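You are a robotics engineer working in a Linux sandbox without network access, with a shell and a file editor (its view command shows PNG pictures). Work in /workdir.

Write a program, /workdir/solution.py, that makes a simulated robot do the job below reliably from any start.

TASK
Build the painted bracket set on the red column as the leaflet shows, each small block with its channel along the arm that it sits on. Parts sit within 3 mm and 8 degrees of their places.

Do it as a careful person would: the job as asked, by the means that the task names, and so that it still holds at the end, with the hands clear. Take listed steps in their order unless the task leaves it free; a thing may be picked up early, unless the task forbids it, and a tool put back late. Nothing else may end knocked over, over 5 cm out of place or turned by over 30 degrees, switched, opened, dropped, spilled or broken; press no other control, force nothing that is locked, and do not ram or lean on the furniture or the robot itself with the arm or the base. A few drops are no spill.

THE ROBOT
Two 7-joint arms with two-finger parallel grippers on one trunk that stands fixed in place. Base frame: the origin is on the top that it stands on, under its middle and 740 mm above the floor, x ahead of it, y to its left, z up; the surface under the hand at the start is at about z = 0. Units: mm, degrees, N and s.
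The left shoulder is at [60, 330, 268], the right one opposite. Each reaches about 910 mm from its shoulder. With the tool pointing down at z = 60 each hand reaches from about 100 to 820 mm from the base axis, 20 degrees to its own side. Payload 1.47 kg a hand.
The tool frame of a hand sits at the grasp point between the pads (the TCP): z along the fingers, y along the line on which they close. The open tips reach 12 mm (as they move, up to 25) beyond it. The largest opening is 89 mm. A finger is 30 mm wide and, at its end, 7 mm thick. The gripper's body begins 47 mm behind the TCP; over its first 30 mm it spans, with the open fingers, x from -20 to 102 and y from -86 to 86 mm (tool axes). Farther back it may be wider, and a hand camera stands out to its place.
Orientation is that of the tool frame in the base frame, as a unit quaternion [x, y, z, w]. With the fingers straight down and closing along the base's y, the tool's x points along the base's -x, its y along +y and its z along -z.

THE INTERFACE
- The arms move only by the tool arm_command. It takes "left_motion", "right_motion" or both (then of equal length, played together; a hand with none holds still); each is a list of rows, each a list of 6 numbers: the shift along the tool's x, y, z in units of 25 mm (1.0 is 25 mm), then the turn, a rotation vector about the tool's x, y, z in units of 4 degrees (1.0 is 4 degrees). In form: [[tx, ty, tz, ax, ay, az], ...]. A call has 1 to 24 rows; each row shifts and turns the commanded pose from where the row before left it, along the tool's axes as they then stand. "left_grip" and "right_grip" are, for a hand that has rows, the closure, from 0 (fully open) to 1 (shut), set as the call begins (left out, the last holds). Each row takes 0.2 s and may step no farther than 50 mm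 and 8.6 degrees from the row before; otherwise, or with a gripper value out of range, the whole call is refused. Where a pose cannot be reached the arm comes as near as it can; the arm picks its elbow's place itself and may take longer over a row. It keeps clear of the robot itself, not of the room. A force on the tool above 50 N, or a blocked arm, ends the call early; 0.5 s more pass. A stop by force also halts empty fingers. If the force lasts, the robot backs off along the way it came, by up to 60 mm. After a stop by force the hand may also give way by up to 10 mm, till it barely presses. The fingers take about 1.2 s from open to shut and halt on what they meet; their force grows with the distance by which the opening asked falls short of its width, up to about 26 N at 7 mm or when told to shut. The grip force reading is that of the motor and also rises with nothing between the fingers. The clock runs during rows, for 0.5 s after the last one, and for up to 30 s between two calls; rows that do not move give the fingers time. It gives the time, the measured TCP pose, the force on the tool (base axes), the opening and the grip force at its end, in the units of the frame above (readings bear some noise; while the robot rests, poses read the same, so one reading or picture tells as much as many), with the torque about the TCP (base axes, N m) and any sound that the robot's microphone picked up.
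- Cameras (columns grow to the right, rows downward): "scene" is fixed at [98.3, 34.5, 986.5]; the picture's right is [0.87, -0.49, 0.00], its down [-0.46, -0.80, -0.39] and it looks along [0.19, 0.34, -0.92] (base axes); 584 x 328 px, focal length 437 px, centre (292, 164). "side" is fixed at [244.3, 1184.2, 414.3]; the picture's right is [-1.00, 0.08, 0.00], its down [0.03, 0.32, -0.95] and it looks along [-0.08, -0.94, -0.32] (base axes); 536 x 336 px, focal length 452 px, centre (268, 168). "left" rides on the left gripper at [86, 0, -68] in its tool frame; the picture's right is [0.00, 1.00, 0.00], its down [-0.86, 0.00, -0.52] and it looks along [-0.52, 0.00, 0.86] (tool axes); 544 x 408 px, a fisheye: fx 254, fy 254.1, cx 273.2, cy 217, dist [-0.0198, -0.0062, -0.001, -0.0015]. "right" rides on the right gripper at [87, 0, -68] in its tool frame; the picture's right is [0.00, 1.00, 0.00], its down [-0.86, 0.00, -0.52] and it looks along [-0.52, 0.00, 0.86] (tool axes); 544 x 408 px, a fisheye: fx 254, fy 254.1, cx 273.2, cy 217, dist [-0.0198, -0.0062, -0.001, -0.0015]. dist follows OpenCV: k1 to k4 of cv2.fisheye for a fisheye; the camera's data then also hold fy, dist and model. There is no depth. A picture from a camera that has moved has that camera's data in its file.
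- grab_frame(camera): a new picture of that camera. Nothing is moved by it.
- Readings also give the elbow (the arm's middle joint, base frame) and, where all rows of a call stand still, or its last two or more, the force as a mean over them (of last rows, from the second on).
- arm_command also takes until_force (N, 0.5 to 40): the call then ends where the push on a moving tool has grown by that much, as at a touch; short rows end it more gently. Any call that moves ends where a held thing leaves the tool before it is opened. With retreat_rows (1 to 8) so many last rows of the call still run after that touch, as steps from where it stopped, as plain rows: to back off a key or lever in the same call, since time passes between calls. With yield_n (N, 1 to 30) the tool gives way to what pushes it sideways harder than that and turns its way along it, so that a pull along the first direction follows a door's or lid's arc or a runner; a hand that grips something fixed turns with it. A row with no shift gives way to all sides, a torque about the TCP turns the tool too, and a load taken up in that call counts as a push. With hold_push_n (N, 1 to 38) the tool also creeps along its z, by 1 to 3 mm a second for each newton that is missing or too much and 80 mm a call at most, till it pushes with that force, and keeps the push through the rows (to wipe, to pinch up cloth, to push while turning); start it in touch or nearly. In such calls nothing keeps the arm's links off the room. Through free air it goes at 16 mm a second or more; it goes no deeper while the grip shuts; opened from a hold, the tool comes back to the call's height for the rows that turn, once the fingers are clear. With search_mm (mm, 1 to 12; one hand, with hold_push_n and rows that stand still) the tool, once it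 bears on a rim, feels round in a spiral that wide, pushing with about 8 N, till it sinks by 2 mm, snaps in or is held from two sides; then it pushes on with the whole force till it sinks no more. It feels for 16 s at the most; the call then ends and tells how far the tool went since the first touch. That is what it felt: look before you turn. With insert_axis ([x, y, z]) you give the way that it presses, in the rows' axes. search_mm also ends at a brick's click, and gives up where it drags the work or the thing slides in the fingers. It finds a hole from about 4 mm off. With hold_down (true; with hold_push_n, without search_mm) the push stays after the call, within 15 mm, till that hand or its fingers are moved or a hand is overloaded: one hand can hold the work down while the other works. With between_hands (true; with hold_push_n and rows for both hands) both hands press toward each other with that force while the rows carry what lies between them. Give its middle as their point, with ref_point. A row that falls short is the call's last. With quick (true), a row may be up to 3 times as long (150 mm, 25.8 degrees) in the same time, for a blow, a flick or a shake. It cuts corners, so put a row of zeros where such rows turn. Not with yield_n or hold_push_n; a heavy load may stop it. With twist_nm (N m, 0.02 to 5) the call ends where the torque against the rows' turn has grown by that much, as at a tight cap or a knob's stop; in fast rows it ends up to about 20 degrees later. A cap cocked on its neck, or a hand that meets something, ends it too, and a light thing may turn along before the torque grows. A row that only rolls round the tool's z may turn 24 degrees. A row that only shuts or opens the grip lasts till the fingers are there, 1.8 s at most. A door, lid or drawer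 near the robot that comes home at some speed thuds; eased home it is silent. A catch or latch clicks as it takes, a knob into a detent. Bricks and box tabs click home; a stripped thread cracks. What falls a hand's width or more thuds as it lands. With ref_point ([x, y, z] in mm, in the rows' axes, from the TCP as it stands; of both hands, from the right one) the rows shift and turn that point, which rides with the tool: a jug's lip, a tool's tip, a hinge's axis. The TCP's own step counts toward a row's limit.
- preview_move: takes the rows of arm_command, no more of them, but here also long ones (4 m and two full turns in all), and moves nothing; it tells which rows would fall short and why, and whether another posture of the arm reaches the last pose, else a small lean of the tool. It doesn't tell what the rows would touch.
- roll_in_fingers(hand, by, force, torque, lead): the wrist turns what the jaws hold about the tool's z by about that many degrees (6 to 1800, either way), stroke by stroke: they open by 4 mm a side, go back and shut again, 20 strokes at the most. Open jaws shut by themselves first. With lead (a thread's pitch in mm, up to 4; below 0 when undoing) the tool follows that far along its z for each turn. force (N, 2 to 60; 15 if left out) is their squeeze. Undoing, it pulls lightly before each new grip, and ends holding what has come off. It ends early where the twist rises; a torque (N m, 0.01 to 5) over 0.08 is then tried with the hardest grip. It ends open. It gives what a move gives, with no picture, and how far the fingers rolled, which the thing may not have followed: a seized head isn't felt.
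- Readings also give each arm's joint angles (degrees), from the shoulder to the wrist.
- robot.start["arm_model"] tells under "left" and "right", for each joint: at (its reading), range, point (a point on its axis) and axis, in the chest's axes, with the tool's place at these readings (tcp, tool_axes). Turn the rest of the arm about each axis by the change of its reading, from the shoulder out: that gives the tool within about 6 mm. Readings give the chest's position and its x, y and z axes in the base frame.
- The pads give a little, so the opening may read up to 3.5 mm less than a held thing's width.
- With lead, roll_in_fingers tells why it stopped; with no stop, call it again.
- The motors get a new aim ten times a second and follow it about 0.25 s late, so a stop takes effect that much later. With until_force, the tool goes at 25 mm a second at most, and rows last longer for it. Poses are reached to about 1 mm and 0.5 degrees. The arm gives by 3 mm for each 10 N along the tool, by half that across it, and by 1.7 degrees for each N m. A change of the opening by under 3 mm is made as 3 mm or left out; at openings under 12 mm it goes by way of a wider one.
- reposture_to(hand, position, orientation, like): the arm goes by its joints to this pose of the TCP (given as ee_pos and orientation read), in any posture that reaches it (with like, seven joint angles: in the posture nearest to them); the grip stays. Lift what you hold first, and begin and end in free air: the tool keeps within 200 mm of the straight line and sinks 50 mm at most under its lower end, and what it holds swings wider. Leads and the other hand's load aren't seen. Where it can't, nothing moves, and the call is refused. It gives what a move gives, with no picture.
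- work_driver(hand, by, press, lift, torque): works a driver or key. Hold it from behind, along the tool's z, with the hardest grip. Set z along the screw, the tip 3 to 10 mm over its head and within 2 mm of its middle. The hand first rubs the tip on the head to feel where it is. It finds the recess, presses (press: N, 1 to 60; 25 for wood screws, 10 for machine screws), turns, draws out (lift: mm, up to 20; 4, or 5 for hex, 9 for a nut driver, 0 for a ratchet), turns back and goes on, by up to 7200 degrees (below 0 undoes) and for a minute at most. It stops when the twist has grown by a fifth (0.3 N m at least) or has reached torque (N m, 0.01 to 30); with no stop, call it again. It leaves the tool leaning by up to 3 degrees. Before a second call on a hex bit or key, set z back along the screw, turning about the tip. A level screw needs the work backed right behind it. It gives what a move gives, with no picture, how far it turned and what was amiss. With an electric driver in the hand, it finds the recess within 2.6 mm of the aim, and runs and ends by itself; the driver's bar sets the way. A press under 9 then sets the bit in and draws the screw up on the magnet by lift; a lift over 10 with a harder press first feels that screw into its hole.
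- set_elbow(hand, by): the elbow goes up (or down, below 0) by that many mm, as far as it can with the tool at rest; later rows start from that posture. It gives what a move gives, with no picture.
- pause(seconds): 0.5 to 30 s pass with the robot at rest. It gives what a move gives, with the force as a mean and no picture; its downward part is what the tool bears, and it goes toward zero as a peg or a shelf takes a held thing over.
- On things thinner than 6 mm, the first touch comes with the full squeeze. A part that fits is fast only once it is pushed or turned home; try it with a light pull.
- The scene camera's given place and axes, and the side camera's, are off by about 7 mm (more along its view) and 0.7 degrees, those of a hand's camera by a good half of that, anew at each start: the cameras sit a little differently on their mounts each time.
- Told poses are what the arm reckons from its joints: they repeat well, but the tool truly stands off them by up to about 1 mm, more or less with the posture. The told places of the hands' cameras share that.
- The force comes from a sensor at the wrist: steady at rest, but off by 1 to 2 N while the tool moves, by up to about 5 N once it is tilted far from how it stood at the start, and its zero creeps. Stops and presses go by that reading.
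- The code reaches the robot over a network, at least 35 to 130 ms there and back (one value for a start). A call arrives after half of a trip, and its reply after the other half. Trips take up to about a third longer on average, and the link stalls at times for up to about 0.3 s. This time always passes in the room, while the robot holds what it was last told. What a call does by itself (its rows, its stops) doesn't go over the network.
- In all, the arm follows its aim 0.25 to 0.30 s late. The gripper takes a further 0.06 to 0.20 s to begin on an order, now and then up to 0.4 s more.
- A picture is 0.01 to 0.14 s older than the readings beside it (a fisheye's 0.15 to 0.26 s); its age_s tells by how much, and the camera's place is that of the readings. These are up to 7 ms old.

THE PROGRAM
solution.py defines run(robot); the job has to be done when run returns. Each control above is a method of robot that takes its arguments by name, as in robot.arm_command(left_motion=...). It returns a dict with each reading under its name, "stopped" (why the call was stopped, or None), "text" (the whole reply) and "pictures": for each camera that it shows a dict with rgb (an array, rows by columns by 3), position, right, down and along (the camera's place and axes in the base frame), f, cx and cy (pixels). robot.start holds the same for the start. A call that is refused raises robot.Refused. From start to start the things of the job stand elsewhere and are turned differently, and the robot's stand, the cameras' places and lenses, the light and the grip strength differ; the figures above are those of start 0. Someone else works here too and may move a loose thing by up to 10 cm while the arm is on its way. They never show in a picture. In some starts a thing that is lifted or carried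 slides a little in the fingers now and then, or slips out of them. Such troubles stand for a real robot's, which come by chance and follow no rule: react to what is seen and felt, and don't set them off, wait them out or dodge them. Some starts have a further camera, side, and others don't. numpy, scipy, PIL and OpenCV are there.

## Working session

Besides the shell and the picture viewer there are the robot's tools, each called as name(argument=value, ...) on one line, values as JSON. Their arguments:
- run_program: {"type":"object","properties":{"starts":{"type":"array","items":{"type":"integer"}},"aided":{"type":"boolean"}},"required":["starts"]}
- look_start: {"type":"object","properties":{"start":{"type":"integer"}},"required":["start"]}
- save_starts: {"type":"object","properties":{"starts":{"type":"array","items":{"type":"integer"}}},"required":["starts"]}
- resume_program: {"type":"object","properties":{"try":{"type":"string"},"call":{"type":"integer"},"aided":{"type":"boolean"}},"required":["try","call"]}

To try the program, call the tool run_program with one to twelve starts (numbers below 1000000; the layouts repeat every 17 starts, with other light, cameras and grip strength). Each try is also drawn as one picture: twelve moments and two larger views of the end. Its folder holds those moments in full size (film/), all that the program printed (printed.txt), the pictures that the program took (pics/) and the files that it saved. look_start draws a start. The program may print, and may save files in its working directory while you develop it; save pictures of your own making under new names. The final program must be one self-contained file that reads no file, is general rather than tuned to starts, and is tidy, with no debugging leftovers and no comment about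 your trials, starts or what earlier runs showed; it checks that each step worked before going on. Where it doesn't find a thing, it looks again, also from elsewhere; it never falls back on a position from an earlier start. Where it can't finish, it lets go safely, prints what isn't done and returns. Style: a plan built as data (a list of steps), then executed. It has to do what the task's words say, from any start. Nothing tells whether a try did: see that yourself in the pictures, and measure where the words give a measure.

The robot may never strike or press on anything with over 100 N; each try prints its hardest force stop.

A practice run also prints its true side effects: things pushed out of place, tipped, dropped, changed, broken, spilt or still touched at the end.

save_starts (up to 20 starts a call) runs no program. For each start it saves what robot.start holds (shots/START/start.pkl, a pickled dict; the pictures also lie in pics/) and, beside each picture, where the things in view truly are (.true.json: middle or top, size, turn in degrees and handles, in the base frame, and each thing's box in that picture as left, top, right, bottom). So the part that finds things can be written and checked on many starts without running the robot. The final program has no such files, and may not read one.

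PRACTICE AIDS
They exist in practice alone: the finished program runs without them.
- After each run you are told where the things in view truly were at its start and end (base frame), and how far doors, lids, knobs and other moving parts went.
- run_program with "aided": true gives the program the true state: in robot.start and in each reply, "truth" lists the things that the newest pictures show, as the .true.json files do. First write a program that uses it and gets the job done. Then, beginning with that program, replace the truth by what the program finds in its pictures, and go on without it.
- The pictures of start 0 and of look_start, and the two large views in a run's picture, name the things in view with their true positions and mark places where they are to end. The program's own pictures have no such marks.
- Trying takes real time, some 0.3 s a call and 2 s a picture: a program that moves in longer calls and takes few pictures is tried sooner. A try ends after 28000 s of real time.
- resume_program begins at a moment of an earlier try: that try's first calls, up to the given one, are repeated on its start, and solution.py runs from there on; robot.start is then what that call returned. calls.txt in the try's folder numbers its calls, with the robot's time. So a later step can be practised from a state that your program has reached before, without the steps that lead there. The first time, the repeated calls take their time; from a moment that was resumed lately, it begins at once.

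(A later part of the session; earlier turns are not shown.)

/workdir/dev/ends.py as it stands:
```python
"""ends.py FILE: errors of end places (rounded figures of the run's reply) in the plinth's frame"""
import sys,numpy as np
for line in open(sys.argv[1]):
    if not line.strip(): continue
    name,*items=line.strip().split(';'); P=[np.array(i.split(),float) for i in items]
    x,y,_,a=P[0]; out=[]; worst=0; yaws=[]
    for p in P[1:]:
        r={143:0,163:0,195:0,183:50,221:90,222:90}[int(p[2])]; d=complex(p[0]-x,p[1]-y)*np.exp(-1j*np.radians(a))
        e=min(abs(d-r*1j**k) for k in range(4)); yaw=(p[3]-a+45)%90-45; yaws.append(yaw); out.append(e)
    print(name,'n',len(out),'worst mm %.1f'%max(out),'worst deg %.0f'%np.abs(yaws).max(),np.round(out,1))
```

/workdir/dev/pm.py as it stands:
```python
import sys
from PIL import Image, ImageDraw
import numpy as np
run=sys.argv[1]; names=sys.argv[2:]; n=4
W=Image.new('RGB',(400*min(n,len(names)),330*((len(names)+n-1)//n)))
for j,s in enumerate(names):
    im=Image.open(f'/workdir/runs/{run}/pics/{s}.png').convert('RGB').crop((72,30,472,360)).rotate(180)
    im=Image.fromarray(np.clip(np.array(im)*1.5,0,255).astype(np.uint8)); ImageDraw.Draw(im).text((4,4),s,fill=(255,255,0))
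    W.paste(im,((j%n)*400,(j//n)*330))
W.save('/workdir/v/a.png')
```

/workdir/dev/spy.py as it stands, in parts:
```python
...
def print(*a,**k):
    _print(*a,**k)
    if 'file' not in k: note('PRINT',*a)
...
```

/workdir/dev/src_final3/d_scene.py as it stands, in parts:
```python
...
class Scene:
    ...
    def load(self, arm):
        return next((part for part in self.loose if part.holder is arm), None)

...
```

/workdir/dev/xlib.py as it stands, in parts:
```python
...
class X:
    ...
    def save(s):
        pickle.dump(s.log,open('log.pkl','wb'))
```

View /workdir/v/a.png

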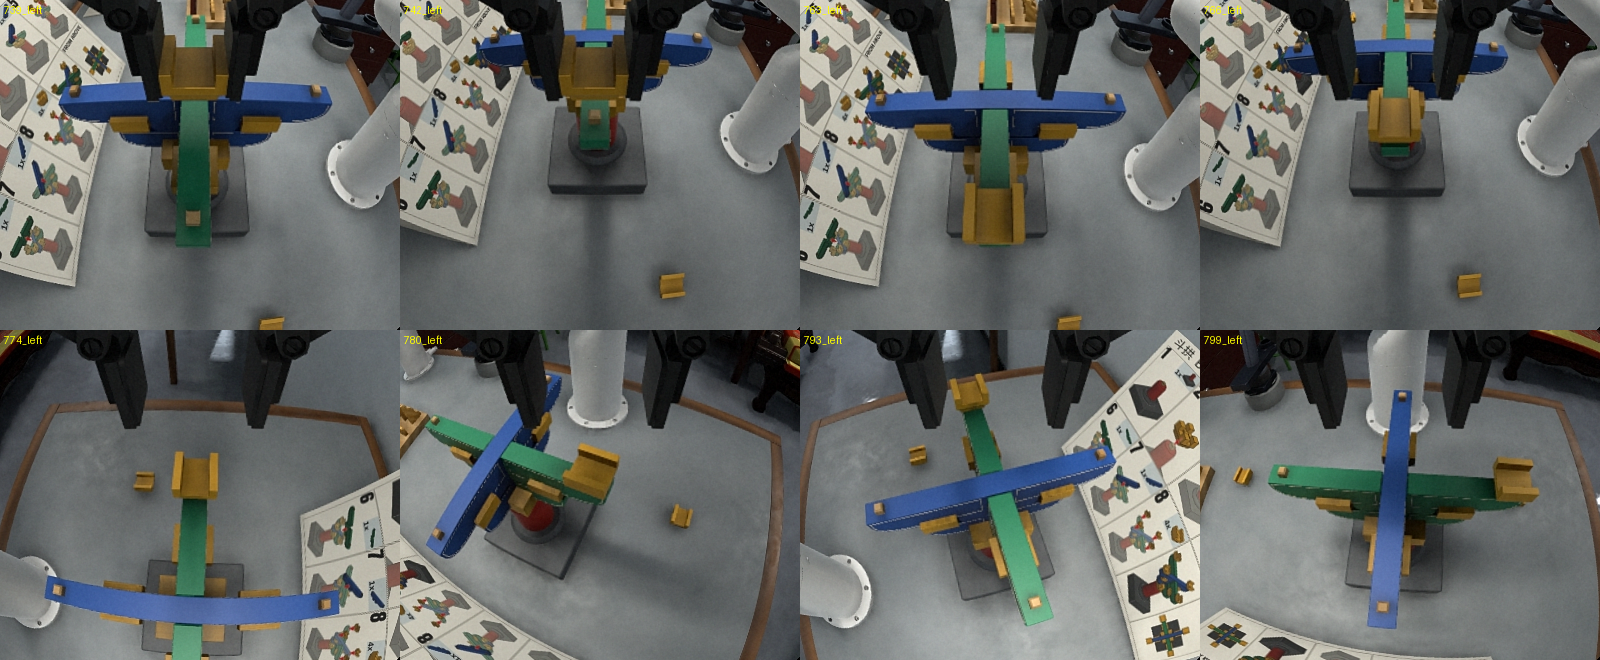

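```bash
cd /workdir && ls runs/033_start303/pics | grep png | tr '\n' ' '; python - <<'EOF'
import json,glob,os
for f in sorted(glob.glob('/workdir/runs/033_start303/pics/*.json')):
    k=int(os.path.basename(f)[:3])
    if 500<k<760:
        d=json.load(open(f)); print(os.path.basename(f)[:-5],[round(x) for x in d['position']])
EOF
```

```text
000_left.png 000_right.png 000_scene.png 000_side.png 021_left.png 028_left.png 036_left.png 043_left.png 050_left.png 057_left.png 070_right.png 077_right.png 085_right.png 092_right.png 099_right.png 106_right.png 113_right.png 120_right.png 127_right.png 140_left.png 147_left.png 153_left.png 162_left.png 165_left.png 179_left.png 182_left.png 206_left.png 210_left.png 218_left.png 221_left.png 235_left.png 239_left.png 242_left.png 265_left.png 268_left.png 276_left.png 280_left.png 292_left.png 297_left.png 300_left.png 324_left.png 327_left.png 336_left.png 339_left.png 352_left.png 355_left.png 378_left.png 381_left.png 390_left.png 393_left.png 405_left.png 409_left.png 427_left.png 430_left.png 439_left.png 442_left.png 455_left.png 458_left.png 477_left.png 481_left.png 494_right.png 497_right.png 510_right.png 513_right.png 534_right.png 537_right.png 551_left.png 554_left.png 566_left.png 570_left.png 573_left.png 591_left.png 597_left.png 603_left.png 610_left.png 616_left.png 622_left.png 630_left.png 633_left.png 646_left.png 650_left.png 653_left.png 673_left.png 676_left.png 685_left.png 688_left.png 700_left.png 704_left.png 707_left.png 732_left.png 735_left.png 743_left.png 746_left.png 759_left.png 762_left.png 783_left.png 786_left.png 795_left.png 798_left.png 810_left.png 813_left.png 852_left.png 855_left.png 863_left.png 866_left.png 879_left.png 882_left.png 912_left.png 915_left.png 924_left.png 927_left.png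 939_left.png 942_left.png 964_left.png 967_left.png 974_left.png 980_left.png 986_left.png 510_right [431, 99, 303]
513_right [475, 59, 298]
534_right [431, 98, 317]
537_right [475, 57, 312]
551_left [275, 331, 86]
554_left [259, 389, 81]
566_left [397, 241, 259]
570_left [459, 183, 259]
573_left [457, 242, 255]
591_left [319, 103, 378]
597_left [460, 121, 378]
603_left [395, 247, 379]
610_left [308, 95, 378]
616_left [449, 108, 378]
622_left [389, 237, 378]
630_left [404, 277, 152]
633_left [446, 234, 147]
646_left [360, 47, 317]
650_left [313, 147, 317]
653_left [316, 87, 312]
673_left [357, 132, 329]
676_left [316, 88, 324]
685_left [289, 475, 161]
688_left [253, 522, 155]
700_left [335, 188, 356]
704_left [335, 187, 356]
707_left [291, 228, 351]
732_left [335, 188, 338]
735_left [291, 228, 332]
743_left [285, -24, 123]
746_left [344, -35, 118]
759_left [467, 187, 326]
```

```bash
cd /workdir && python dev/pm.py 033_start303 554_left 566_left 570_left 573_left 591_left 630_left 646_left 653_left
```

```text
(no output)
```

View /workdir/v/a.png

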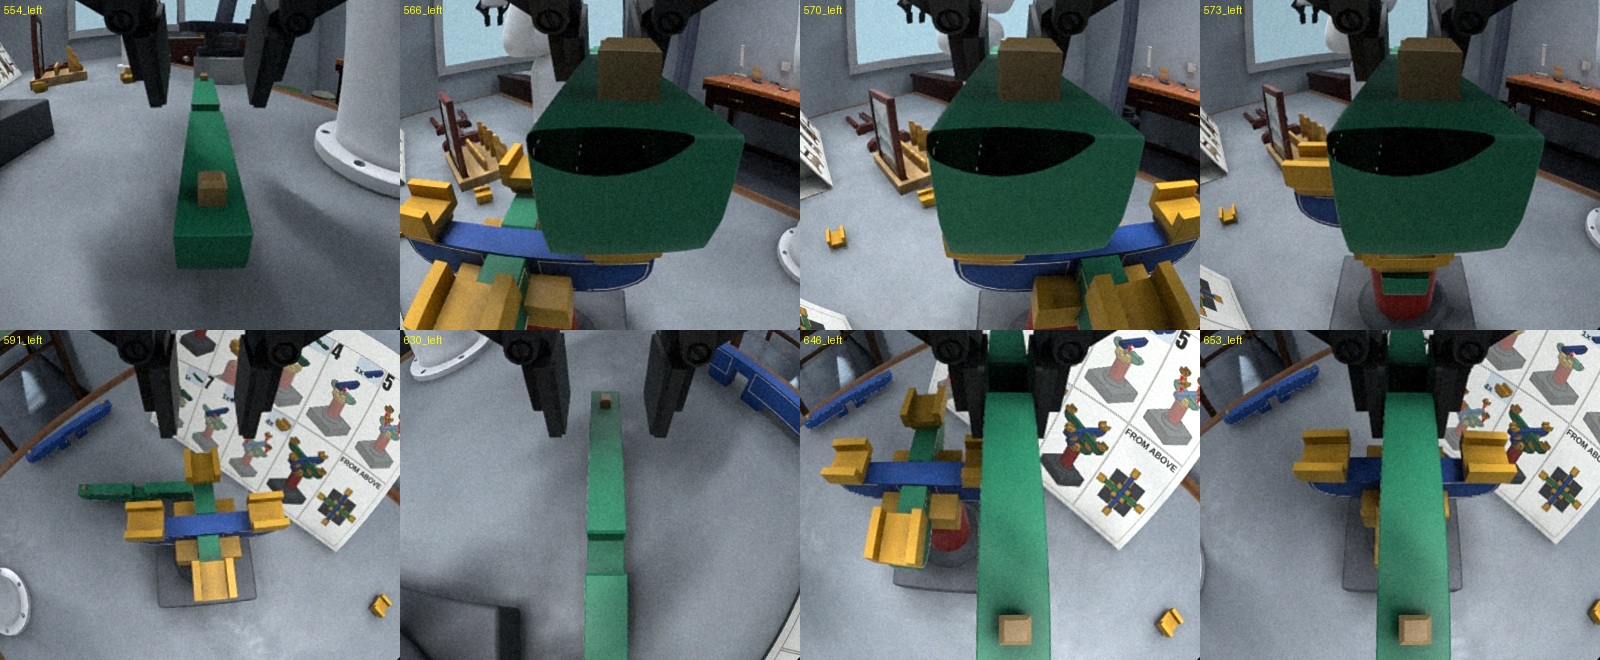

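run_program(starts=[312,313,314,315,316,326,401,403,405,407,409,412])

```text
start 312: the program ran to its end; ended at 1344 s after 1018 calls; force stops 0; side effects: none; picture: runs/034_start312/film.png
truly, at the start (base frame, mm): column plinth middle [232.0, 16.0, 69.0], turned 13.0 degrees; large cap block middle [420.0, -188.0, 18.0], turned -179.0 degrees; short green arm middle [263.0, 249.0, 17.0], turned 86.0 degrees; short blue arm middle [554.0, 225.0, 17.0], turned -132.0 degrees; small block middle [458.0, 15.0, 11.0], turned -51.0 degrees; small block middle [225.0, -276.0, 11.0], turned 0.0 degrees; small block middle [241.0, -140.0, 11.0], turned -166.0 degrees; small block middle [411.0, -260.0, 11.0], turned -68.0 degrees; long green arm middle [89.0, 148.0, 23.0], turned -84.0 degrees; long blue arm middle [356.0, 168.0, 23.0], turned 102.0 degrees; small block middle [470.0, -321.0, 11.0], turned 65.0 degrees; small block middle [336.0, -101.0, 11.0], turned -117.0 degrees; small block middle [432.0, -101.0, 11.0], turned -85.0 degrees; small block middle [341.0, -229.0, 11.0], turned -58.0 degrees; leaflet middle [620.0, -71.0, 133.0], turned -91.0 degrees; carved bracket middle [244.0, -425.0, 46.0], turned -180.0 degrees
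truly, at the end (base frame, mm): column plinth middle [232.0, 16.0, 69.0], turned 13.0 degrees; large cap block middle [232.0, 16.0, 143.0], turned -167.0 degrees; short green arm middle [232.0, 17.0, 163.0], turned 103.0 degrees; short blue arm middle [232.0, 16.0, 163.0], turned -167.0 degrees; small block middle [183.0, 5.0, 183.0], turned 13.0 degrees; small block middle [252.0, -70.0, 221.0], turned -77.0 degrees; small block middle [221.0, 66.0, 183.0], turned -77.0 degrees; small block middle [145.0, -3.0, 222.0], turned 13.0 degrees; long green arm middle [232.0, 17.0, 195.0], turned -77.0 degrees; long blue arm middle [232.0, 17.0, 196.0], turned -167.0 degrees; small block middle [320.0, 38.0, 222.0], turned 13.0 degrees; small block middle [243.0, -32.0, 183.0], turned 103.0 degrees; small block middle [281.0, 28.0, 183.0], turned 13.0 degrees; small block middle [212.0, 105.0, 222.0], turned -77.0 degrees; carved bracket middle [244.0, -545.0, 46.0], turned -180.0 degrees; carved bracket middle [244.0, -505.0, 46.0], turned -180.0 degrees
The bracket set is built.

start 313: the program ran to its end; ended at 1094 s after 867 calls; force stops 0; side effects: none; picture: runs/034_start313/film.png
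truly, at the start (base frame, mm): column plinth middle [322.0, 501.0, 69.0], turned -107.0 degrees; large cap block middle [505.0, 278.0, 18.0], turned 147.0 degrees; short green arm middle [251.0, 679.0, 17.0], turned 104.0 degrees; short blue arm middle [465.0, 626.0, 17.0], turned -92.0 degrees; small block middle [101.0, 483.0, 11.0], turned 71.0 degrees; small block middle [325.0, 293.0, 11.0], turned 27.0 degrees; small block middle [156.0, 279.0, 11.0], turned 148.0 degrees; small block middle [159.0, 375.0, 11.0], turned 145.0 degrees; long green arm middle [84.0, 645.0, 23.0], turned -123.0 degrees; long blue arm middle [385.0, 703.0, 23.0], turned -106.0 degrees; small block middle [263.0, 371.0, 11.0], turned 2.0 degrees; small block middle [194.0, 556.0, 11.0], turned 9.0 degrees; small block middle [406.0, 221.0, 11.0], turned 159.0 degrees; small block middle [287.0, 157.0, 11.0], turned -40.0 degrees; marble slab middle [338.0, 15.0, 89.0], turned -90.0 degrees; carved panel middle [292.0, 15.0, 25.0], turned -90.0 degrees
truly, at the end (base frame, mm): column plinth middle [322.0, 501.0, 69.0], turned -107.0 degrees; large cap block middle [323.0, 501.0, 143.0], turned 162.0 degrees; short green arm middle [323.0, 501.0, 163.0], turned 73.0 degrees; short blue arm middle [323.0, 501.0, 163.0], turned 163.0 degrees; small block middle [371.0, 486.0, 183.0], turned 163.0 degrees; small block middle [275.0, 516.0, 183.0], turned -17.0 degrees; small block middle [296.0, 416.0, 222.0], turned -107.0 degrees; small block middle [350.0, 587.0, 221.0], turned 73.0 degrees; long green arm middle [323.0, 502.0, 195.0], turned -108.0 degrees; long blue arm middle [323.0, 501.0, 195.0], turned 163.0 degrees; small block middle [338.0, 549.0, 183.0], turned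 -108.0 degrees; small block middle [308.0, 453.0, 183.0], turned -107.0 degrees; small block middle [237.0, 529.0, 221.0], turned 163.0 degrees; small block middle [409.0, 475.0, 221.0], turned -17.0 degrees; grooved post middle [225.0, -433.0, 9.0], turned 87.0 degrees
The bracket set is built.

start 314: the program ran to its end; ended at 1507 s after 1072 calls; force stops 0; side effects: none; picture: runs/034_start314/film.png
truly, at the start (base frame, mm): column plinth middle [382.0, 7.0, 69.0], turned -82.0 degrees; large cap block middle [502.0, -322.0, 18.0], turned 150.0 degrees; short green arm middle [186.0, 221.0, 17.0], turned 122.0 degrees; short blue arm middle [428.0, 171.0, 17.0], turned 6.0 degrees; small block middle [322.0, -260.0, 11.0], turned 174.0 degrees; small block middle [215.0, -15.0, 11.0], turned -68.0 degrees; small block middle [268.0, -74.0, 11.0], turned 99.0 degrees; small block middle [410.0, -248.0, 11.0], turned -155.0 degrees; long green arm middle [255.0, 283.0, 23.0], turned -89.0 degrees; long blue arm middle [325.0, 256.0, 23.0], turned 95.0 degrees; small block middle [141.0, -56.0, 11.0], turned 77.0 degrees; small block middle [375.0, -182.0, 11.0], turned 13.0 degrees; small block middle [291.0, -177.0, 11.0], turned -33.0 degrees; small block middle [294.0, -354.0, 11.0], turned 168.0 degrees; leaflet middle [602.0, 0.0, 133.0], turned -90.0 degrees; marble slab middle [338.0, -485.0, 89.0], turned -90.0 degrees
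truly, at the end (base frame, mm): column plinth middle [382.0, 7.0, 69.0], turned -82.0 degrees; large cap block middle [382.0, 7.0, 143.0], turned -172.0 degrees; short green arm middle [382.0, 7.0, 163.0], turned 98.0 degrees; short blue arm middle [382.0, 7.0, 163.0], turned 8.0 degrees; small block middle [293.0, -5.0, 222.0], turned -172.0 degrees; small block middle [389.0, -42.0, 183.0], turned -82.0 degrees; small block middle [375.0, 56.0, 183.0], turned 98.0 degrees; small block middle [395.0, -82.0, 221.0], turned 98.0 degrees; long green arm middle [382.0, 7.0, 195.0], turned -82.0 degrees; long blue arm middle [382.0, 7.0, 195.0], turned 8.0 degrees; small block middle [369.0, 96.0, 221.0], turned -82.0 degrees; small block middle [332.0, 0.0, 183.0], turned 8.0 degrees; small block middle [431.0, 14.0, 183.0], turned -172.0 degrees; small block middle [471.0, 19.0, 221.0], turned -172.0 degrees; carved bracket middle [244.0, -545.0, 46.0], turned -180.0 degrees; carved bracket middle [244.0, -505.0, 46.0], turned -180.0 degrees
Setback at the short blue arm: the short blue arm is no longer in its place
The bracket set is built.

start 315: the program ran to its end; ended at 1540 s after 1107 calls; force stops 0; side effects: none; picture: runs/034_start315/film.png
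truly, at the start (base frame, mm): column plinth middle [317.0, -26.0, 69.0], turned -90.0 degrees; large cap block middle [452.0, -105.0, 18.0], turned -4.0 degrees; short green arm middle [212.0, 180.0, 17.0], turned -82.0 degrees; short blue arm middle [451.0, 81.0, 17.0], turned 69.0 degrees; small block middle [421.0, -25.0, 11.0], turned 149.0 degrees; small block middle [571.0, -242.0, 11.0], turned -132.0 degrees; small block middle [198.0, -181.0, 11.0], turned 53.0 degrees; small block middle [159.0, -62.0, 11.0], turned 120.0 degrees; long green arm middle [301.0, 197.0, 23.0], turned -87.0 degrees; long blue arm middle [361.0, 176.0, 23.0], turned -98.0 degrees; small block middle [500.0, -250.0, 11.0], turned 66.0 degrees; small block middle [422.0, -234.0, 11.0], turned -135.0 degrees; small block middle [343.0, -194.0, 11.0], turned 45.0 degrees; small block middle [266.0, -329.0, 11.0], turned 145.0 degrees; marble slab middle [338.0, -485.0, 89.0], turned -90.0 degrees; leaflet middle [606.0, 32.0, 133.0], turned -90.0 degrees
truly, at the end (base frame, mm): column plinth middle [317.0, -26.0, 69.0], turned -90.0 degrees; large cap block middle [317.0, -26.0, 143.0], turned 0.0 degrees; short green arm middle [317.0, -26.0, 163.0], turned 90.0 degrees; short blue arm middle [317.0, -26.0, 163.0], turned -180.0 degrees; small block middle [317.0, 23.0, 183.0], turned 90.0 degrees; small block middle [406.0, -26.0, 221.0], turned -180.0 degrees; small block middle [367.0, -26.0, 183.0], turned 180.0 degrees; small block middle [317.0, -76.0, 183.0], turned 90.0 degrees; long green arm middle [317.0, -27.0, 195.0], turned -90.0 degrees; long blue arm middle [317.0, -26.0, 195.0], turned 180.0 degrees; small block middle [317.0, -117.0, 221.0], turned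 -90.0 degrees; small block middle [317.0, 63.0, 221.0], turned 90.0 degrees; small block middle [266.0, -26.0, 183.0], turned 0.0 degrees; small block middle [226.0, -27.0, 221.0], turned 179.0 degrees; carved bracket middle [244.0, -545.0, 46.0], turned -180.0 degrees; carved bracket middle [244.0, -505.0, 46.0], turned -180.0 degrees
Setback at the long blue arm: the left arm did not arrive: stopped in row 4 (left hand): the held thing left the tool; the commanded pose is now the measured one
The bracket set is built.

start 316: the program ran to its end; ended at 1557 s after 1125 calls; force stops 0; side effects: none; picture: runs/034_start316/film.png
truly, at the start (base frame, mm): column plinth middle [277.0, -17.0, 69.0], turned 101.0 degrees; large cap block middle [221.0, -199.0, 18.0], turned -170.0 degrees; short green arm middle [442.0, -12.0, 17.0], turned -39.0 degrees; short blue arm middle [457.0, 195.0, 17.0], turned -122.0 degrees; small block middle [278.0, -284.0, 11.0], turned -42.0 degrees; small block middle [94.0, 39.0, 11.0], turned -123.0 degrees; small block middle [110.0, -118.0, 11.0], turned 116.0 degrees; small block middle [110.0, -20.0, 11.0], turned 63.0 degrees; long green arm middle [191.0, 154.0, 23.0], turned -7.0 degrees; long blue arm middle [358.0, 184.0, 23.0], turned -103.0 degrees; small block middle [320.0, -340.0, 11.0], turned -93.0 degrees; small block middle [484.0, -133.0, 11.0], turned 86.0 degrees; small block middle [342.0, -161.0, 11.0], turned 56.0 degrees; small block middle [468.0, -207.0, 11.0], turned -119.0 degrees; leaflet middle [626.0, -23.0, 133.0], turned -90.0 degrees; marble slab middle [338.0, -485.0, 89.0], turned -90.0 degrees
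truly, at the end (base frame, mm): column plinth middle [277.0, -17.0, 69.0], turned 101.0 degrees; large cap block middle [278.0, -16.0, 143.0], turned 101.0 degrees; short green arm middle [278.0, -16.0, 163.0], turned 101.0 degrees; short blue arm middle [278.0, -16.0, 163.0], turned -169.0 degrees; small block middle [295.0, -105.0, 221.0], turned -79.0 degrees; small block middle [228.0, -26.0, 183.0], turned -169.0 degrees; small block middle [327.0, -7.0, 183.0], turned -169.0 degrees; small block middle [287.0, -65.0, 183.0], turned -79.0 degrees; long green arm middle [277.0, -17.0, 195.0], turned -79.0 degrees; long blue arm middle [277.0, -17.0, 195.0], turned 11.0 degrees; small block middle [366.0, 0.0, 221.0], turned 10.0 degrees; small block middle [260.0, 72.0, 221.0], turned -79.0 degrees; small block middle [268.0, 33.0, 183.0], turned -79.0 degrees; small block middle [189.0, -34.0, 221.0], turned -169.0 degrees; carved bracket middle [244.0, -545.0, 46.0], turned -180.0 degrees; carved bracket middle [244.0, -505.0, 46.0], turned -180.0 degrees
Setback at the long green arm: the right arm did not arrive: stopped in row 1 (right hand): the held thing left the tool; the commanded pose is now the measured one
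The bracket set is built.

start 326: the program ran to its end; ended at 1325 s after 964 calls; force stops 0; side effects: none; picture: runs/034_start326/film.png
truly, at the start (base frame, mm): column plinth middle [408.0, -78.0, 69.0], turned -168.0 degrees; large cap block middle [254.0, 19.0, 18.0], turned 57.0 degrees; short green arm middle [164.0, 179.0, 17.0], turned 106.0 degrees; short blue arm middle [418.0, 179.0, 17.0], turned 73.0 degrees; small block middle [155.0, 69.0, 11.0], turned -111.0 degrees; small block middle [304.0, -340.0, 11.0], turned -169.0 degrees; small block middle [262.0, -82.0, 11.0], turned 110.0 degrees; small block middle [245.0, -173.0, 11.0], turned -59.0 degrees; long green arm middle [271.0, 210.0, 23.0], turned 74.0 degrees; long blue arm middle [353.0, 203.0, 23.0], turned -89.0 degrees; small block middle [203.0, -73.0, 11.0], turned 39.0 degrees; small block middle [339.0, -247.0, 11.0], turned 64.0 degrees; small block middle [107.0, -11.0, 11.0], turned 145.0 degrees; small block middle [444.0, -235.0, 11.0], turned 19.0 degrees; leaflet middle [612.0, 1.0, 133.0], turned -90.0 degrees
truly, at the end (base frame, mm): column plinth middle [408.0, -78.0, 69.0], turned -168.0 degrees; large cap block middle [408.0, -78.0, 143.0], turned 12.0 degrees; short green arm middle [408.0, -78.0, 163.0], turned -78.0 degrees; short blue arm middle [408.0, -78.0, 163.0], turned 12.0 degrees; small block middle [320.0, -97.0, 221.0], turned -168.0 degrees; small block middle [427.0, -167.0, 221.0], turned -78.0 degrees; small block middle [398.0, -29.0, 183.0], turned 102.0 degrees; small block middle [457.0, -69.0, 183.0], turned -168.0 degrees; long green arm middle [408.0, -79.0, 195.0], turned -78.0 degrees; long blue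 arm middle [408.0, -79.0, 195.0], turned -168.0 degrees; small block middle [390.0, 9.0, 221.0], turned -78.0 degrees; small block middle [359.0, -89.0, 183.0], turned -168.0 degrees; small block middle [496.0, -61.0, 221.0], turned 12.0 degrees; small block middle [418.0, -127.0, 183.0], turned -78.0 degrees; carved bracket middle [244.0, -545.0, 46.0], turned -180.0 degrees; carved bracket middle [244.0, -505.0, 46.0], turned -180.0 degrees
Setback at the long green arm: the right arm did not arrive: stopped in row 3 (right hand): the held thing left the tool; the commanded pose is now the measured one
The bracket set is built.

start 401: the program ran to its end; ended at 1286 s after 966 calls; force stops 0; side effects: none; picture: runs/034_start401/film.png
truly, at the start (base frame, mm): column plinth middle [277.0, -17.0, 69.0], turned 101.0 degrees; large cap block middle [221.0, -199.0, 18.0], turned -170.0 degrees; short green arm middle [442.0, -12.0, 17.0], turned -39.0 degrees; short blue arm middle [457.0, 194.0, 17.0], turned -122.0 degrees; small block middle [278.0, -284.0, 11.0], turned -42.0 degrees; small block middle [94.0, 39.0, 11.0], turned -123.0 degrees; small block middle [110.0, -118.0, 11.0], turned 116.0 degrees; small block middle [110.0, -20.0, 11.0], turned 63.0 degrees; long green arm middle [191.0, 154.0, 23.0], turned -7.0 degrees; long blue arm middle [358.0, 184.0, 23.0], turned -103.0 degrees; small block middle [320.0, -340.0, 11.0], turned -93.0 degrees; small block middle [484.0, -133.0, 11.0], turned 86.0 degrees; small block middle [342.0, -161.0, 11.0], turned 56.0 degrees; small block middle [468.0, -207.0, 11.0], turned -119.0 degrees; leaflet middle [626.0, -23.0, 133.0], turned -90.0 degrees; marble slab middle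 [338.0, -485.0, 89.0], turned -90.0 degrees
truly, at the end (base frame, mm): column plinth middle [277.0, -17.0, 69.0], turned 101.0 degrees; large cap block middle [278.0, -17.0, 143.0], turned -79.0 degrees; short green arm middle [278.0, -17.0, 163.0], turned -79.0 degrees; short blue arm middle [277.0, -17.0, 163.0], turned -169.0 degrees; small block middle [294.0, -105.0, 221.0], turned -79.0 degrees; small block middle [228.0, -26.0, 183.0], turned -170.0 degrees; small block middle [327.0, -8.0, 183.0], turned -170.0 degrees; small block middle [287.0, -66.0, 183.0], turned -79.0 degrees; long green arm middle [277.0, -17.0, 195.0], turned -79.0 degrees; long blue arm middle [277.0, -17.0, 195.0], turned -170.0 degrees; small block middle [366.0, 0.0, 221.0], turned 10.0 degrees; small block middle [261.0, 71.0, 221.0], turned -79.0 degrees; small block middle [268.0, 32.0, 183.0], turned -79.0 degrees; small block middle [189.0, -33.0, 221.0], turned 10.0 degrees; carved bracket middle [244.0, -545.0, 46.0], turned 180.0 degrees; carved bracket middle [244.0, -505.0, 46.0], turned 180.0 degrees
The bracket set is built.

start 403: the program ran to its end; ended at 1238 s after 889 calls; force stops 0; side effects: none; picture: runs/034_start403/film.png
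truly, at the start (base frame, mm): column plinth middle [274.0, 9.0, 69.0], turned 113.0 degrees; large cap block middle [350.0, -194.0, 18.0], turned -63.0 degrees; short green arm middle [310.0, 250.0, 17.0], turned -90.0 degrees; short blue arm middle [419.0, 204.0, 17.0], turned -64.0 degrees; small block middle [210.0, 160.0, 11.0], turned 73.0 degrees; small block middle [570.0, -320.0, 11.0], turned 68.0 degrees; small block middle [447.0, -281.0, 11.0], turned 58.0 degrees; small block middle [441.0, -220.0, 11.0], turned -147.0 degrees; long green arm middle [114.0, 72.0, 23.0], turned -73.0 degrees; long blue arm middle [438.0, 14.0, 23.0], turned 73.0 degrees; small block middle [371.0, -289.0, 11.0], turned 136.0 degrees; small block middle [84.0, -227.0, 11.0], turned 176.0 degrees; small block middle [221.0, -118.0, 11.0], turned -14.0 degrees; small block middle [224.0, -251.0, 11.0], turned 84.0 degrees; leaflet middle [605.0, 46.0, 133.0], turned -91.0 degrees; carved bracket middle [244.0, -425.0, 46.0], turned -180.0 degrees
truly, at the end (base frame, mm): column plinth middle [274.0, 9.0, 69.0], turned 113.0 degrees; large cap block middle [274.0, 10.0, 143.0], turned 22.0 degrees; short green arm middle [274.0, 10.0, 163.0], turned -67.0 degrees; short blue arm middle [274.0, 10.0, 163.0], turned 22.0 degrees; small block middle [293.0, -36.0, 183.0], turned -67.0 degrees; small block middle [357.0, 45.0, 221.0], turned -158.0 degrees; small block middle [191.0, -24.0, 222.0], turned 23.0 degrees; small block middle [320.0, 29.0, 183.0], turned -157.0 degrees; long green arm middle [274.0, 10.0, 195.0], turned -67.0 degrees; long blue arm middle [274.0, 10.0, 195.0], turned 23.0 degrees; small block middle [239.0, 93.0, 221.0], turned 113.0 degrees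; small block middle [309.0, -73.0, 221.0], turned 112.0 degrees; small block middle [254.0, 56.0, 183.0], turned -67.0 degrees; small block middle [227.0, -9.0, 183.0], turned -157.0 degrees; carved bracket middle [244.0, -545.0, 46.0], turned -180.0 degrees; carved bracket middle [244.0, -505.0, 46.0], turned -180.0 degrees
The bracket set is built.

start 405: the program ran to its end; ended at 1219 s after 907 calls; force stops 0; side effects: none; picture: runs/034_start405/film.png
truly, at the start (base frame, mm): column plinth middle [375.0, 150.0, 69.0], turned -133.0 degrees; large cap block middle [154.0, -1.0, 18.0], turned -126.0 degrees; short green arm middle [314.0, 405.0, 17.0], turned -87.0 degrees; short blue arm middle [344.0, 298.0, 17.0], turned -169.0 degrees; small block middle [255.0, -23.0, 11.0], turned 92.0 degrees; small block middle [118.0, -161.0, 11.0], turned -66.0 degrees; small block middle [324.0, -146.0, 11.0], turned 169.0 degrees; small block middle [445.0, 355.0, 11.0], turned 176.0 degrees; long green arm middle [188.0, 261.0, 23.0], turned 60.0 degrees; long blue arm middle [367.0, 509.0, 23.0], turned -7.0 degrees; small block middle [153.0, 126.0, 11.0], turned -90.0 degrees; small block middle [421.0, -46.0, 11.0], turned 146.0 degrees; small block middle [492.0, -140.0, 11.0], turned -98.0 degrees; small block middle [151.0, -80.0, 11.0], turned 71.0 degrees; leaflet middle [609.0, 206.0, 133.0], turned -88.0 degrees; marble slab middle [338.0, -285.0, 89.0], turned -90.0 degrees
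truly, at the end (base frame, mm): column plinth middle [375.0, 150.0, 69.0], turned -133.0 degrees; large cap block middle [375.0, 150.0, 143.0], turned 138.0 degrees; short green arm middle [375.0, 150.0, 163.0], turned -132.0 degrees; short blue arm middle [375.0, 150.0, 163.0], turned 138.0 degrees; small block middle [341.0, 113.0, 183.0], turned -132.0 degrees; small block middle [442.0, 91.0, 221.0], turned -43.0 degrees; small block middle [436.0, 217.0, 221.0], turned -133.0 degrees; small block middle [338.0, 184.0, 183.0], turned -42.0 degrees; long green arm middle [376.0, 150.0, 195.0], turned -132.0 degrees; long blue arm middle [375.0, 150.0, 195.0], turned -42.0 degrees; small block middle [412.0, 117.0, 183.0], turned -42.0 degrees; small block middle [409.0, 187.0, 183.0], turned 48.0 degrees; small block middle [315.0, 84.0, 221.0], turned 48.0 degrees; small block middle [308.0, 211.0, 221.0], turned 138.0 degrees; grooved post middle [225.0, -733.0, 9.0], turned 87.0 degrees; grooved post middle [286.0, -733.0, 9.0], turned 93.0 degrees
Setback at the short blue arm: the short blue arm is no longer in its place
The bracket set is built.

start 407: the program ran to its end; ended at 1178 s after 878 calls; force stops 0; side effects: none; picture: runs/034_start407/film.png
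truly, at the start (base frame, mm): column plinth middle [328.0, 350.0, 69.0], turned -90.0 degrees; large cap block middle [399.0, 45.0, 18.0], turned 2.0 degrees; short green arm middle [289.0, 588.0, 17.0], turned -92.0 degrees; short blue arm middle [442.0, 466.0, 17.0], turned 90.0 degrees; small block middle [321.0, 467.0, 11.0], turned -105.0 degrees; small block middle [183.0, 265.0, 11.0], turned 90.0 degrees; small block middle [190.0, 392.0, 11.0], turned -101.0 degrees; small block middle [451.0, -41.0, 11.0], turned -75.0 degrees; long green arm middle [161.0, 524.0, 23.0], turned -32.0 degrees; long blue arm middle [383.0, 536.0, 23.0], turned -86.0 degrees; small block middle [316.0, 184.0, 11.0], turned -19.0 degrees; small block middle [435.0, 297.0, 11.0], turned -81.0 degrees; small block middle [349.0, 247.0, 11.0], turned 171.0 degrees; small block middle [232.0, 48.0, 11.0], turned -6.0 degrees; marble slab middle [338.0, -135.0, 89.0], turned -90.0 degrees; carved bracket middle [244.0, -75.0, 46.0], turned -180.0 degrees
truly, at the end (base frame, mm): column plinth middle [328.0, 350.0, 69.0], turned -90.0 degrees; large cap block middle [328.0, 350.0, 143.0], turned 0.0 degrees; short green arm middle [328.0, 351.0, 163.0], turned -90.0 degrees; short blue arm middle [328.0, 350.0, 163.0], turned 180.0 degrees; small block middle [328.0, 261.0, 221.0], turned -90.0 degrees; small block middle [378.0, 350.0, 183.0], turned 0.0 degrees; small block middle [328.0, 301.0, 183.0], turned -90.0 degrees; small block middle [417.0, 350.0, 221.0], turned 180.0 degrees; long green arm middle [328.0, 351.0, 195.0], turned -90.0 degrees; long blue arm middle [328.0, 350.0, 195.0], turned 0.0 degrees; small block middle [277.0, 350.0, 183.0], turned 0.0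 degrees; small block middle [328.0, 440.0, 221.0], turned -90.0 degrees; small block middle [328.0, 401.0, 183.0], turned -90.0 degrees; small block middle [238.0, 351.0, 221.0], turned 0.0 degrees; grooved post middle [225.0, -583.0, 9.0], turned 87.0 degrees; grooved post middle [286.0, -583.0, 9.0], turned 93.0 degrees
The bracket set is built.

start 409: the program ran to its end; ended at 1205 s after 899 calls; force stops 0; side effects: none; picture: runs/034_start409/film.png
truly, at the start (base frame, mm): column plinth middle [324.0, 486.0, 69.0], turned -93.0 degrees; large cap block middle [355.0, 337.0, 18.0], turned 56.0 degrees; short green arm middle [209.0, 447.0, 17.0], turned 76.0 degrees; short blue arm middle [442.0, 679.0, 17.0], turned 43.0 degrees; small block middle [432.0, 532.0, 11.0], turned -112.0 degrees; small block middle [378.0, 255.0, 11.0], turned 123.0 degrees; small block middle [124.0, 463.0, 11.0], turned 155.0 degrees; small block middle [119.0, 178.0, 11.0], turned 122.0 degrees; long green arm middle [135.0, 628.0, 23.0], turned 138.0 degrees; long blue arm middle [331.0, 776.0, 23.0], turned -97.0 degrees; small block middle [430.0, 370.0, 11.0], turned 106.0 degrees; small block middle [143.0, 252.0, 11.0], turned 77.0 degrees; small block middle [376.0, 197.0, 11.0], turned -94.0 degrees; small block middle [474.0, 199.0, 11.0], turned 2.0 degrees; marble slab middle [338.0, 15.0, 89.0], turned -90.0 degrees; carved panel middle [292.0, 15.0, 25.0], turned -90.0 degrees
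truly, at the end (base frame, mm): column plinth middle [324.0, 486.0, 69.0], turned -93.0 degrees; large cap block middle [325.0, 486.0, 143.0], turned -2.0 degrees; short green arm middle [325.0, 486.0, 163.0], turned 88.0 degrees; short blue arm middle [324.0, 486.0, 163.0], turned -3.0 degrees; small block middle [322.0, 436.0, 183.0], turned -92.0 degrees; small block middle [374.0, 484.0, 183.0], turned 177.0 degrees; small block middle [274.0, 488.0, 183.0], turned 177.0 degrees; small block middle [414.0, 482.0, 221.0], turned -2.0 degrees; long green arm middle [324.0, 486.0, 195.0], turned 87.0 degrees; long blue arm middle [324.0, 486.0, 195.0], turned 177.0 degrees; small block middle [327.0, 536.0, 183.0], turned 88.0 degrees; small block middle [321.0, 396.0, 221.0], turned 87.0 degrees; small block middle [328.0, 576.0, 221.0], turned 87.0 degrees; small block middle [234.0, 490.0, 221.0], turned -3.0 degrees; grooved post middle [225.0, -433.0, 9.0], turned 87.0 degrees
Setback at the cap block: the small block is no longer in its place
The bracket set is built.

start 412: the program ran to its end; ended at 1131 s after 874 calls; force stops 0; side effects: none; picture: runs/034_start412/film.png
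truly, at the start (base frame, mm): column plinth middle [377.0, 55.0, 69.0], turned -177.0 degrees; large cap block middle [299.0, 189.0, 18.0], turned 17.0 degrees; short green arm middle [175.0, 125.0, 17.0], turned -145.0 degrees; short blue arm middle [382.0, 247.0, 17.0], turned 87.0 degrees; small block middle [460.0, -85.0, 11.0], turned 10.0 degrees; small block middle [456.0, -237.0, 11.0], turned 162.0 degrees; small block middle [267.0, -24.0, 11.0], turned -149.0 degrees; small block middle [86.0, -52.0, 11.0], turned 39.0 degrees; long green arm middle [235.0, 366.0, 23.0], turned -127.0 degrees; long blue arm middle [480.0, 213.0, 23.0], turned 93.0 degrees; small block middle [334.0, -68.0, 11.0], turned 124.0 degrees; small block middle [363.0, -126.0, 11.0], turned -67.0 degrees; small block middle [304.0, -197.0, 11.0], turned -48.0 degrees; small block middle [128.0, 43.0, 11.0], turned -101.0 degrees; leaflet middle [613.0, 27.0, 133.0], turned -91.0 degrees; marble slab middle [338.0, -385.0, 89.0], turned -90.0 degrees
truly, at the end (base frame, mm): column plinth middle [377.0, 55.0, 69.0], turned -177.0 degrees; large cap block middle [377.0, 55.0, 143.0], turned 3.0 degrees; short green arm middle [377.0, 55.0, 163.0], turned 93.0 degrees; short blue arm middle [377.0, 55.0, 163.0], turned -177.0 degrees; small block middle [326.0, 52.0, 183.0], turned 3.0 degrees; small block middle [286.0, 50.0, 222.0], turned -178.0 degrees; small block middle [379.0, 5.0, 183.0], turned 93.0 degrees; small block middle [466.0, 58.0, 221.0], turned 3.0 degrees; long green arm middle [376.0, 54.0, 195.0], turned -87.0 degrees; long blue arm middle [376.0, 54.0, 195.0], turned -177.0 degrees; small block middle [374.0, 105.0, 183.0], turned 93.0 degrees;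 small block middle [426.0, 57.0, 183.0], turned -177.0 degrees; small block middle [381.0, -36.0, 221.0], turned -88.0 degrees; small block middle [372.0, 145.0, 221.0], turned 92.0 degrees; screen stand middle [288.0, -620.0, 14.0], turned -90.0 degrees; carved bracket middle [244.0, -445.0, 46.0], turned -180.0 degrees
The bracket set is built.
```

```bash
cd /workdir && cat > dev/ends034.txt <<'EOF'
312;232 16 69 13;232 16 143 -167;232 17 163 103;232 16 163 -167;183 5 183 13;252 -70 221 -77;221 66 183 -77;145 -3 222 13;232 17 195 -77;232 17 196 -167;320 38 222 13;243 -32 183 103;281 28 183 13;212 105 222 -77
313;322 501 69 -107;323 501 143 162;323 501 163 73;323 501 163 163;371 486 183 163;275 516 183 -17;296 416 222 -107;350 587 221 73;323 502 195 -108;323 501 195 163;338 549 183 -108;308 453 183 -107;237 529 221 163;409 475 221 -17
314;382 7 69 -82;382 7 143 -172;382 7 163 98;382 7 163 8;293 -5 222 -172;389 -42 183 -82;375 56 183 98;395 -82 221 98;382 7 195 -82;382 7 195 8;369 96 221 -82;332 0 183 8;431 14 183 -172;471 19 221 -172
315;317 -26 69 -90;317 -26 143 0;317 -26 163 90;317 -26 163 -180;317 23 183 90;406 -26 221 -180;367 -26 183 180;317 -76 183 90;317 -27 195 -90;317 -26 195 180;317 -117 221 -90;317 63 221 90;266 -26 183 0;226 -27 221 179
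316;277 -17 69 101;278 -16 143 101;278 -16 163 101;278 -16 163 -169;295 -105 221 -79;228 -26 183 -169;327 -7 183 -169;287 -65 183 -79;277 -17 195 -79;277 -17 195 11;366 0 221 10;260 72 221 -79;268 33 183 -79;189 -34 221 -169
326;408 -78 69 -168;408 -78 143 12;408 -78 163 -78;408 -78 163 12;320 -97 221 -168;427 -167 221 -78;398 -29 183 102;457 -69 183 -168;408 -79 195 -78;408 -79 195 -168;390 9 221 -78;359 -89 183 -168;496 -61 221 12;418 -127 183 -78
401;277 -17 69 101;278 -17 143 -79;278 -17 163 -79;277 -17 163 -169;294 -105 221 -79;228 -26 183 -170;327 -8 183 -170;287 -66 183 -79;277 -17 195 -79;277 -17 195 -170;366 0 221 10;261 71 221 -79;268 32 183 -79;189 -33 221 10
403;274 9 69 113;274 10 143 22;274 10 163 -67;274 10 163 22;293 -36 183 -67;357 45 221 -158;191 -24 222 23;320 29 183 -157;274 10 195 -67;274 10 195 23;239 93 221 113;309 -73 221 112;254 56 183 -67;227 -9 183 -157
405;375 150 69 -133;375 150 143 138;375 150 163 -132;375 150 163 138;341 113 183 -132;442 91 221 -43;436 217 221 -133;338 184 183 -42;376 150 195 -132;375 150 195 -42;412 117 183 -42;409 187 183 48;315 84 221 48;308 211 221 138
407;328 350 69 -90;328 350 143 0;328 351 163 -90;328 350 163 180;328 261 221 -90;378 350 183 0;328 301 183 -90;417 350 221 180;328 351 195 -90;328 350 195 0;277 350 183 0;328 440 221 -90;328 401 183 -90;238 351 221 0
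409;324 486 69 -93;325 486 143 -2;325 486 163 88;324 486 163 -3;322 436 183 -92;374 484 183 177;274 488 183 177;414 482 221 -2;324 486 195 87;324 486 195 177;327 536 183 88;321 396 221 87;328 576 221 87;234 490 221 -3
412;377 55 69 -177;377 55 143 3;377 55 163 93;377 55 163 -177;326 52 183 3;286 50 222 -178;379 5 183 93;466 58 221 3;376 54 195 -87;376 54 195 -177;374 105 183 93;426 57 183 -177;381 -36 221 -88;372 145 221 92
EOF
sed -i 's/195:0,/195:0,196:0,/' dev/ends.py; python dev/ends.py dev/ends034.txt
python - <<'EOF'
import numpy as np,glob
from PIL import Image,ImageDraw
for line in open('/workdir/dev/ends034.txt'):
    name,*items=line.strip().split(';'); P=[np.array(i.split(),float) for i in items]; x,y,_,a=P[0]
    ch=[abs((p[3]-np.degrees(np.arctan2(p[1]-y,p[0]-x))+90)%180-90) for p in P if p[2] in (183,221,222)]
    print(name,'channel off max %.1f'%max(ch),[round((p[3]-a+90)%180-90) for p in P if p[2] in (163,195,196)])
D=sorted(glob.glob('/workdir/runs/034_start*')); W=Image.new('RGB',(4*480,3*270))
for j,d in enumerate(D):
    im=Image.open(sorted(glob.glob(d+'/film/*.png'))[-1]).convert('RGB').resize((480,270)); ImageDraw.Draw(im).text((4,4),d[-3:],fill=(255,255,0)); W.paste(im,(j%4*480,j//4*270))
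W.save('/workdir/v/a.png')
EOF
echo; for r in 033 034; do grep -c "left the tool" runs/${r}_*/printed.txt | grep -v ':0'; done; echo; grep -l "no longer in its place" runs/03[34]_*/printed.txt; cmp solution.py dev/final_033.py && cmp solution.py runs/034_start412/solution.py && echo same
```

```text
312 n 13 worst mm 1.8 worst deg 0 [0.  1.  0.  0.4 1.7 1.3 1.4 1.  1.  1.8 0.8 0.8 1.3]
313 n 13 worst mm 2.0 worst deg 1 [1.  1.  1.  1.2 0.9 1.1 1.7 1.4 1.  1.4 0.6 2.  1. ]
314 n 13 worst mm 0.5 worst deg 0 [0.  0.  0.  0.5 0.5 0.5 0.5 0.  0.  0.5 0.5 0.5 0.5]
315 n 13 worst mm 1.4 worst deg 1 [0.  0.  0.  1.  1.  0.  0.  1.  0.  1.  1.  1.  1.4]
316 n 13 worst mm 1.4 worst deg 1 [1.4 1.4 1.4 0.9 0.5 1.  1.2 0.  0.  0.7 0.7 1.1 0.4]
326 n 13 worst mm 1.7 worst deg 0 [0.  0.  0.  0.3 1.  0.4 1.4 1.  1.  1.3 0.6 1.7 0.4]
401 n 13 worst mm 1.2 worst deg 1 [1.  1.  0.  0.4 0.5 1.1 0.5 0.  0.  0.7 1.2 0.5 1.2]
403 n 13 worst mm 2.2 worst deg 1 [1.  1.  1.  1.2 0.8 2.2 0.5 1.  1.  1.2 0.9 1.1 1.8]
405 n 13 worst mm 2.7 worst deg 1 [0.  0.  0.  0.4 2.7 1.2 0.4 1.  0.  1.2 0.4 1.4 1.2]
407 n 13 worst mm 1.0 worst deg 0 [0. 1. 0. 1. 0. 1. 1. 1. 0. 1. 0. 1. 1.]
409 n 13 worst mm 1.7 worst deg 1 [1.  1.  0.  0.6 0.6 0.6 0.7 0.  0.  0.4 1.7 0.7 0.7]
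412 n 13 worst mm 1.9 worst deg 1 [0.  0.  0.  1.1 1.2 0.6 1.9 1.4 1.4 0.4 1.1 1.3 0.3]
312 channel off max 1.0 [-90, 0, -90, 0]
313 channel off max 1.2 [0, -90, -1, -90]
314 channel off max 0.3 [0, -90, 0, -90]
315 channel off max 1.6 [0, -90, 0, -90]
316 channel off max 0.8 [0, -90, 0, -90]
326 channel off max 1.6 [-90, 0, -90, 0]
401 channel off max 0.8 [0, -90, 0, 89]
403 channel off max 2.0 [0, 89, 0, -90]
405 channel off max 1.6 [1, -89, 1, -89]
407 channel off max 0.6 [0, -90, 0, -90]
409 channel off max 1.4 [1, -90, 0, -90]
412 channel off max 1.2 [-90, 0, -90, 0]

runs/033_start301/printed.txt:1
runs/033_start302/printed.txt:2
runs/033_start309/printed.txt:1
runs/033_start310/printed.txt:1
runs/034_start315/printed.txt:1
runs/034_start316/printed.txt:1
runs/034_start326/printed.txt:1

runs/033_start306/printed.txt
runs/033_start308/printed.txt
runs/033_start310/printed.txt
runs/034_start314/printed.txt
runs/034_start405/printed.txt
runs/034_start409/printed.txt
same
```

View /workdir/v/a.png

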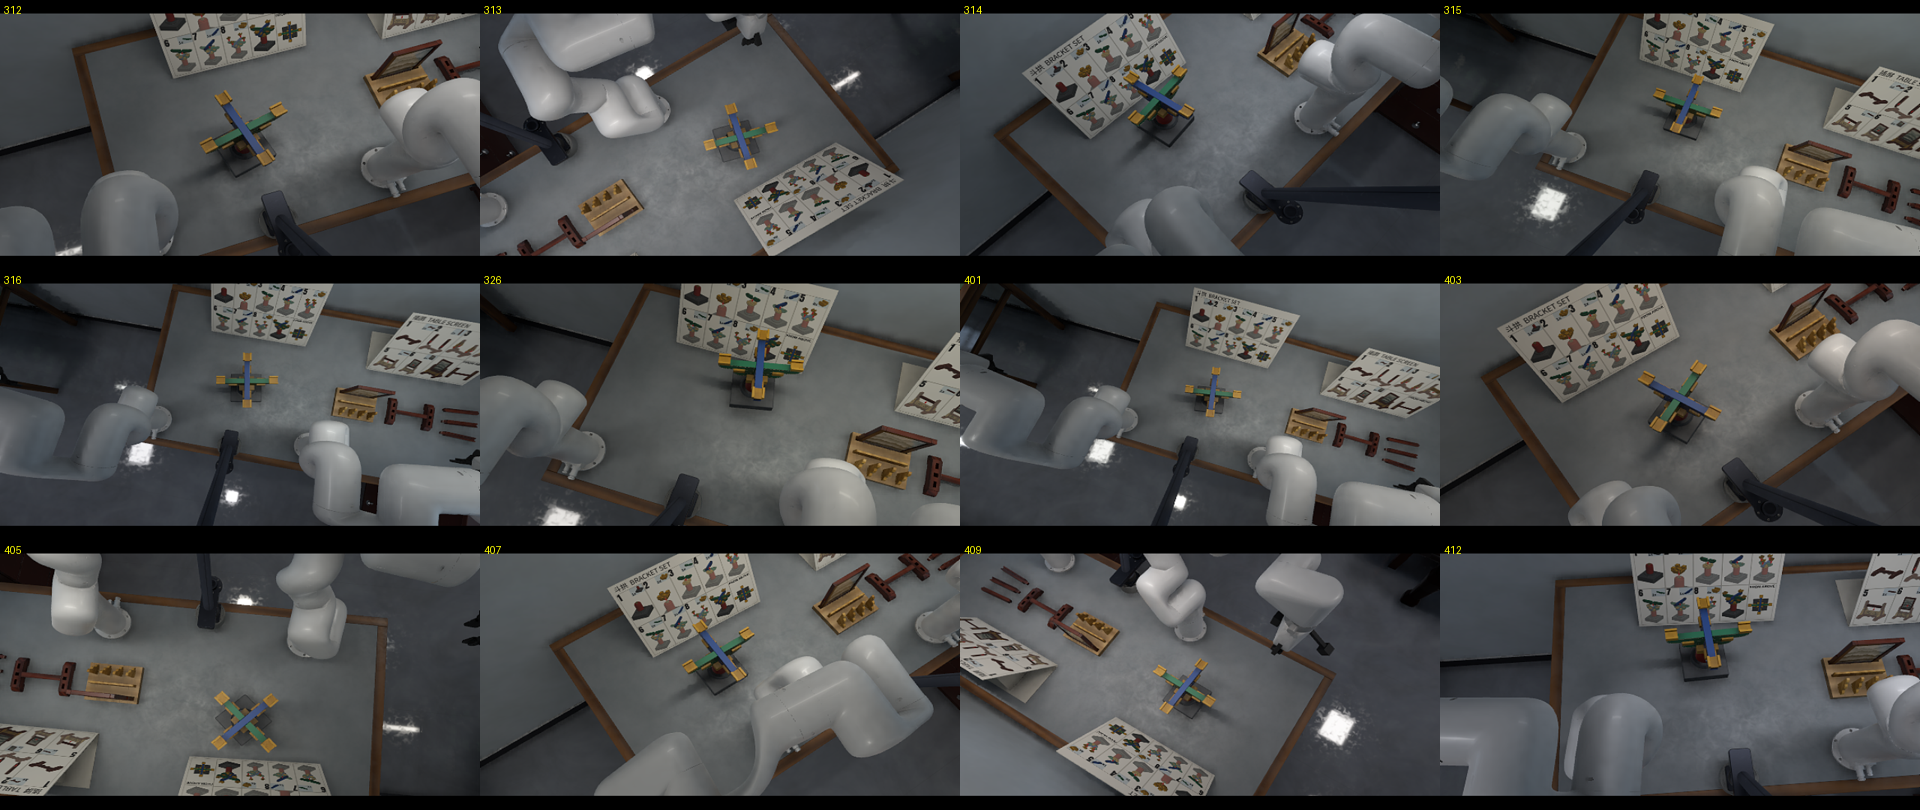

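```bash
cd /workdir && ls runs/033_start309 runs/033_start309/film 2>&1; cat runs/033_start309/printed.txt; tail -5 runs/033_start309/calls.txt; ls runs/033_start309/pics | grep png | tail -12
```

```text
ls: cannot access 'runs/033_start309/film': No such file or directory
runs/033_start309:
pics
printed.txt
solution.py
Setback at the upper block 4: the left arm did not arrive: stopped in row 3 (left hand): the held thing left the tool; the commanded pose is now the measured one
900_left.png
915_left.png
921_left.png
927_left.png
939_right.png
945_right.png
951_right.png
964_left.png
970_left.png
976_left.png
984_left.png
988_left.pngtail: cannot open 'runs/033_start309/calls.txt' for reading: No such file or directory
```

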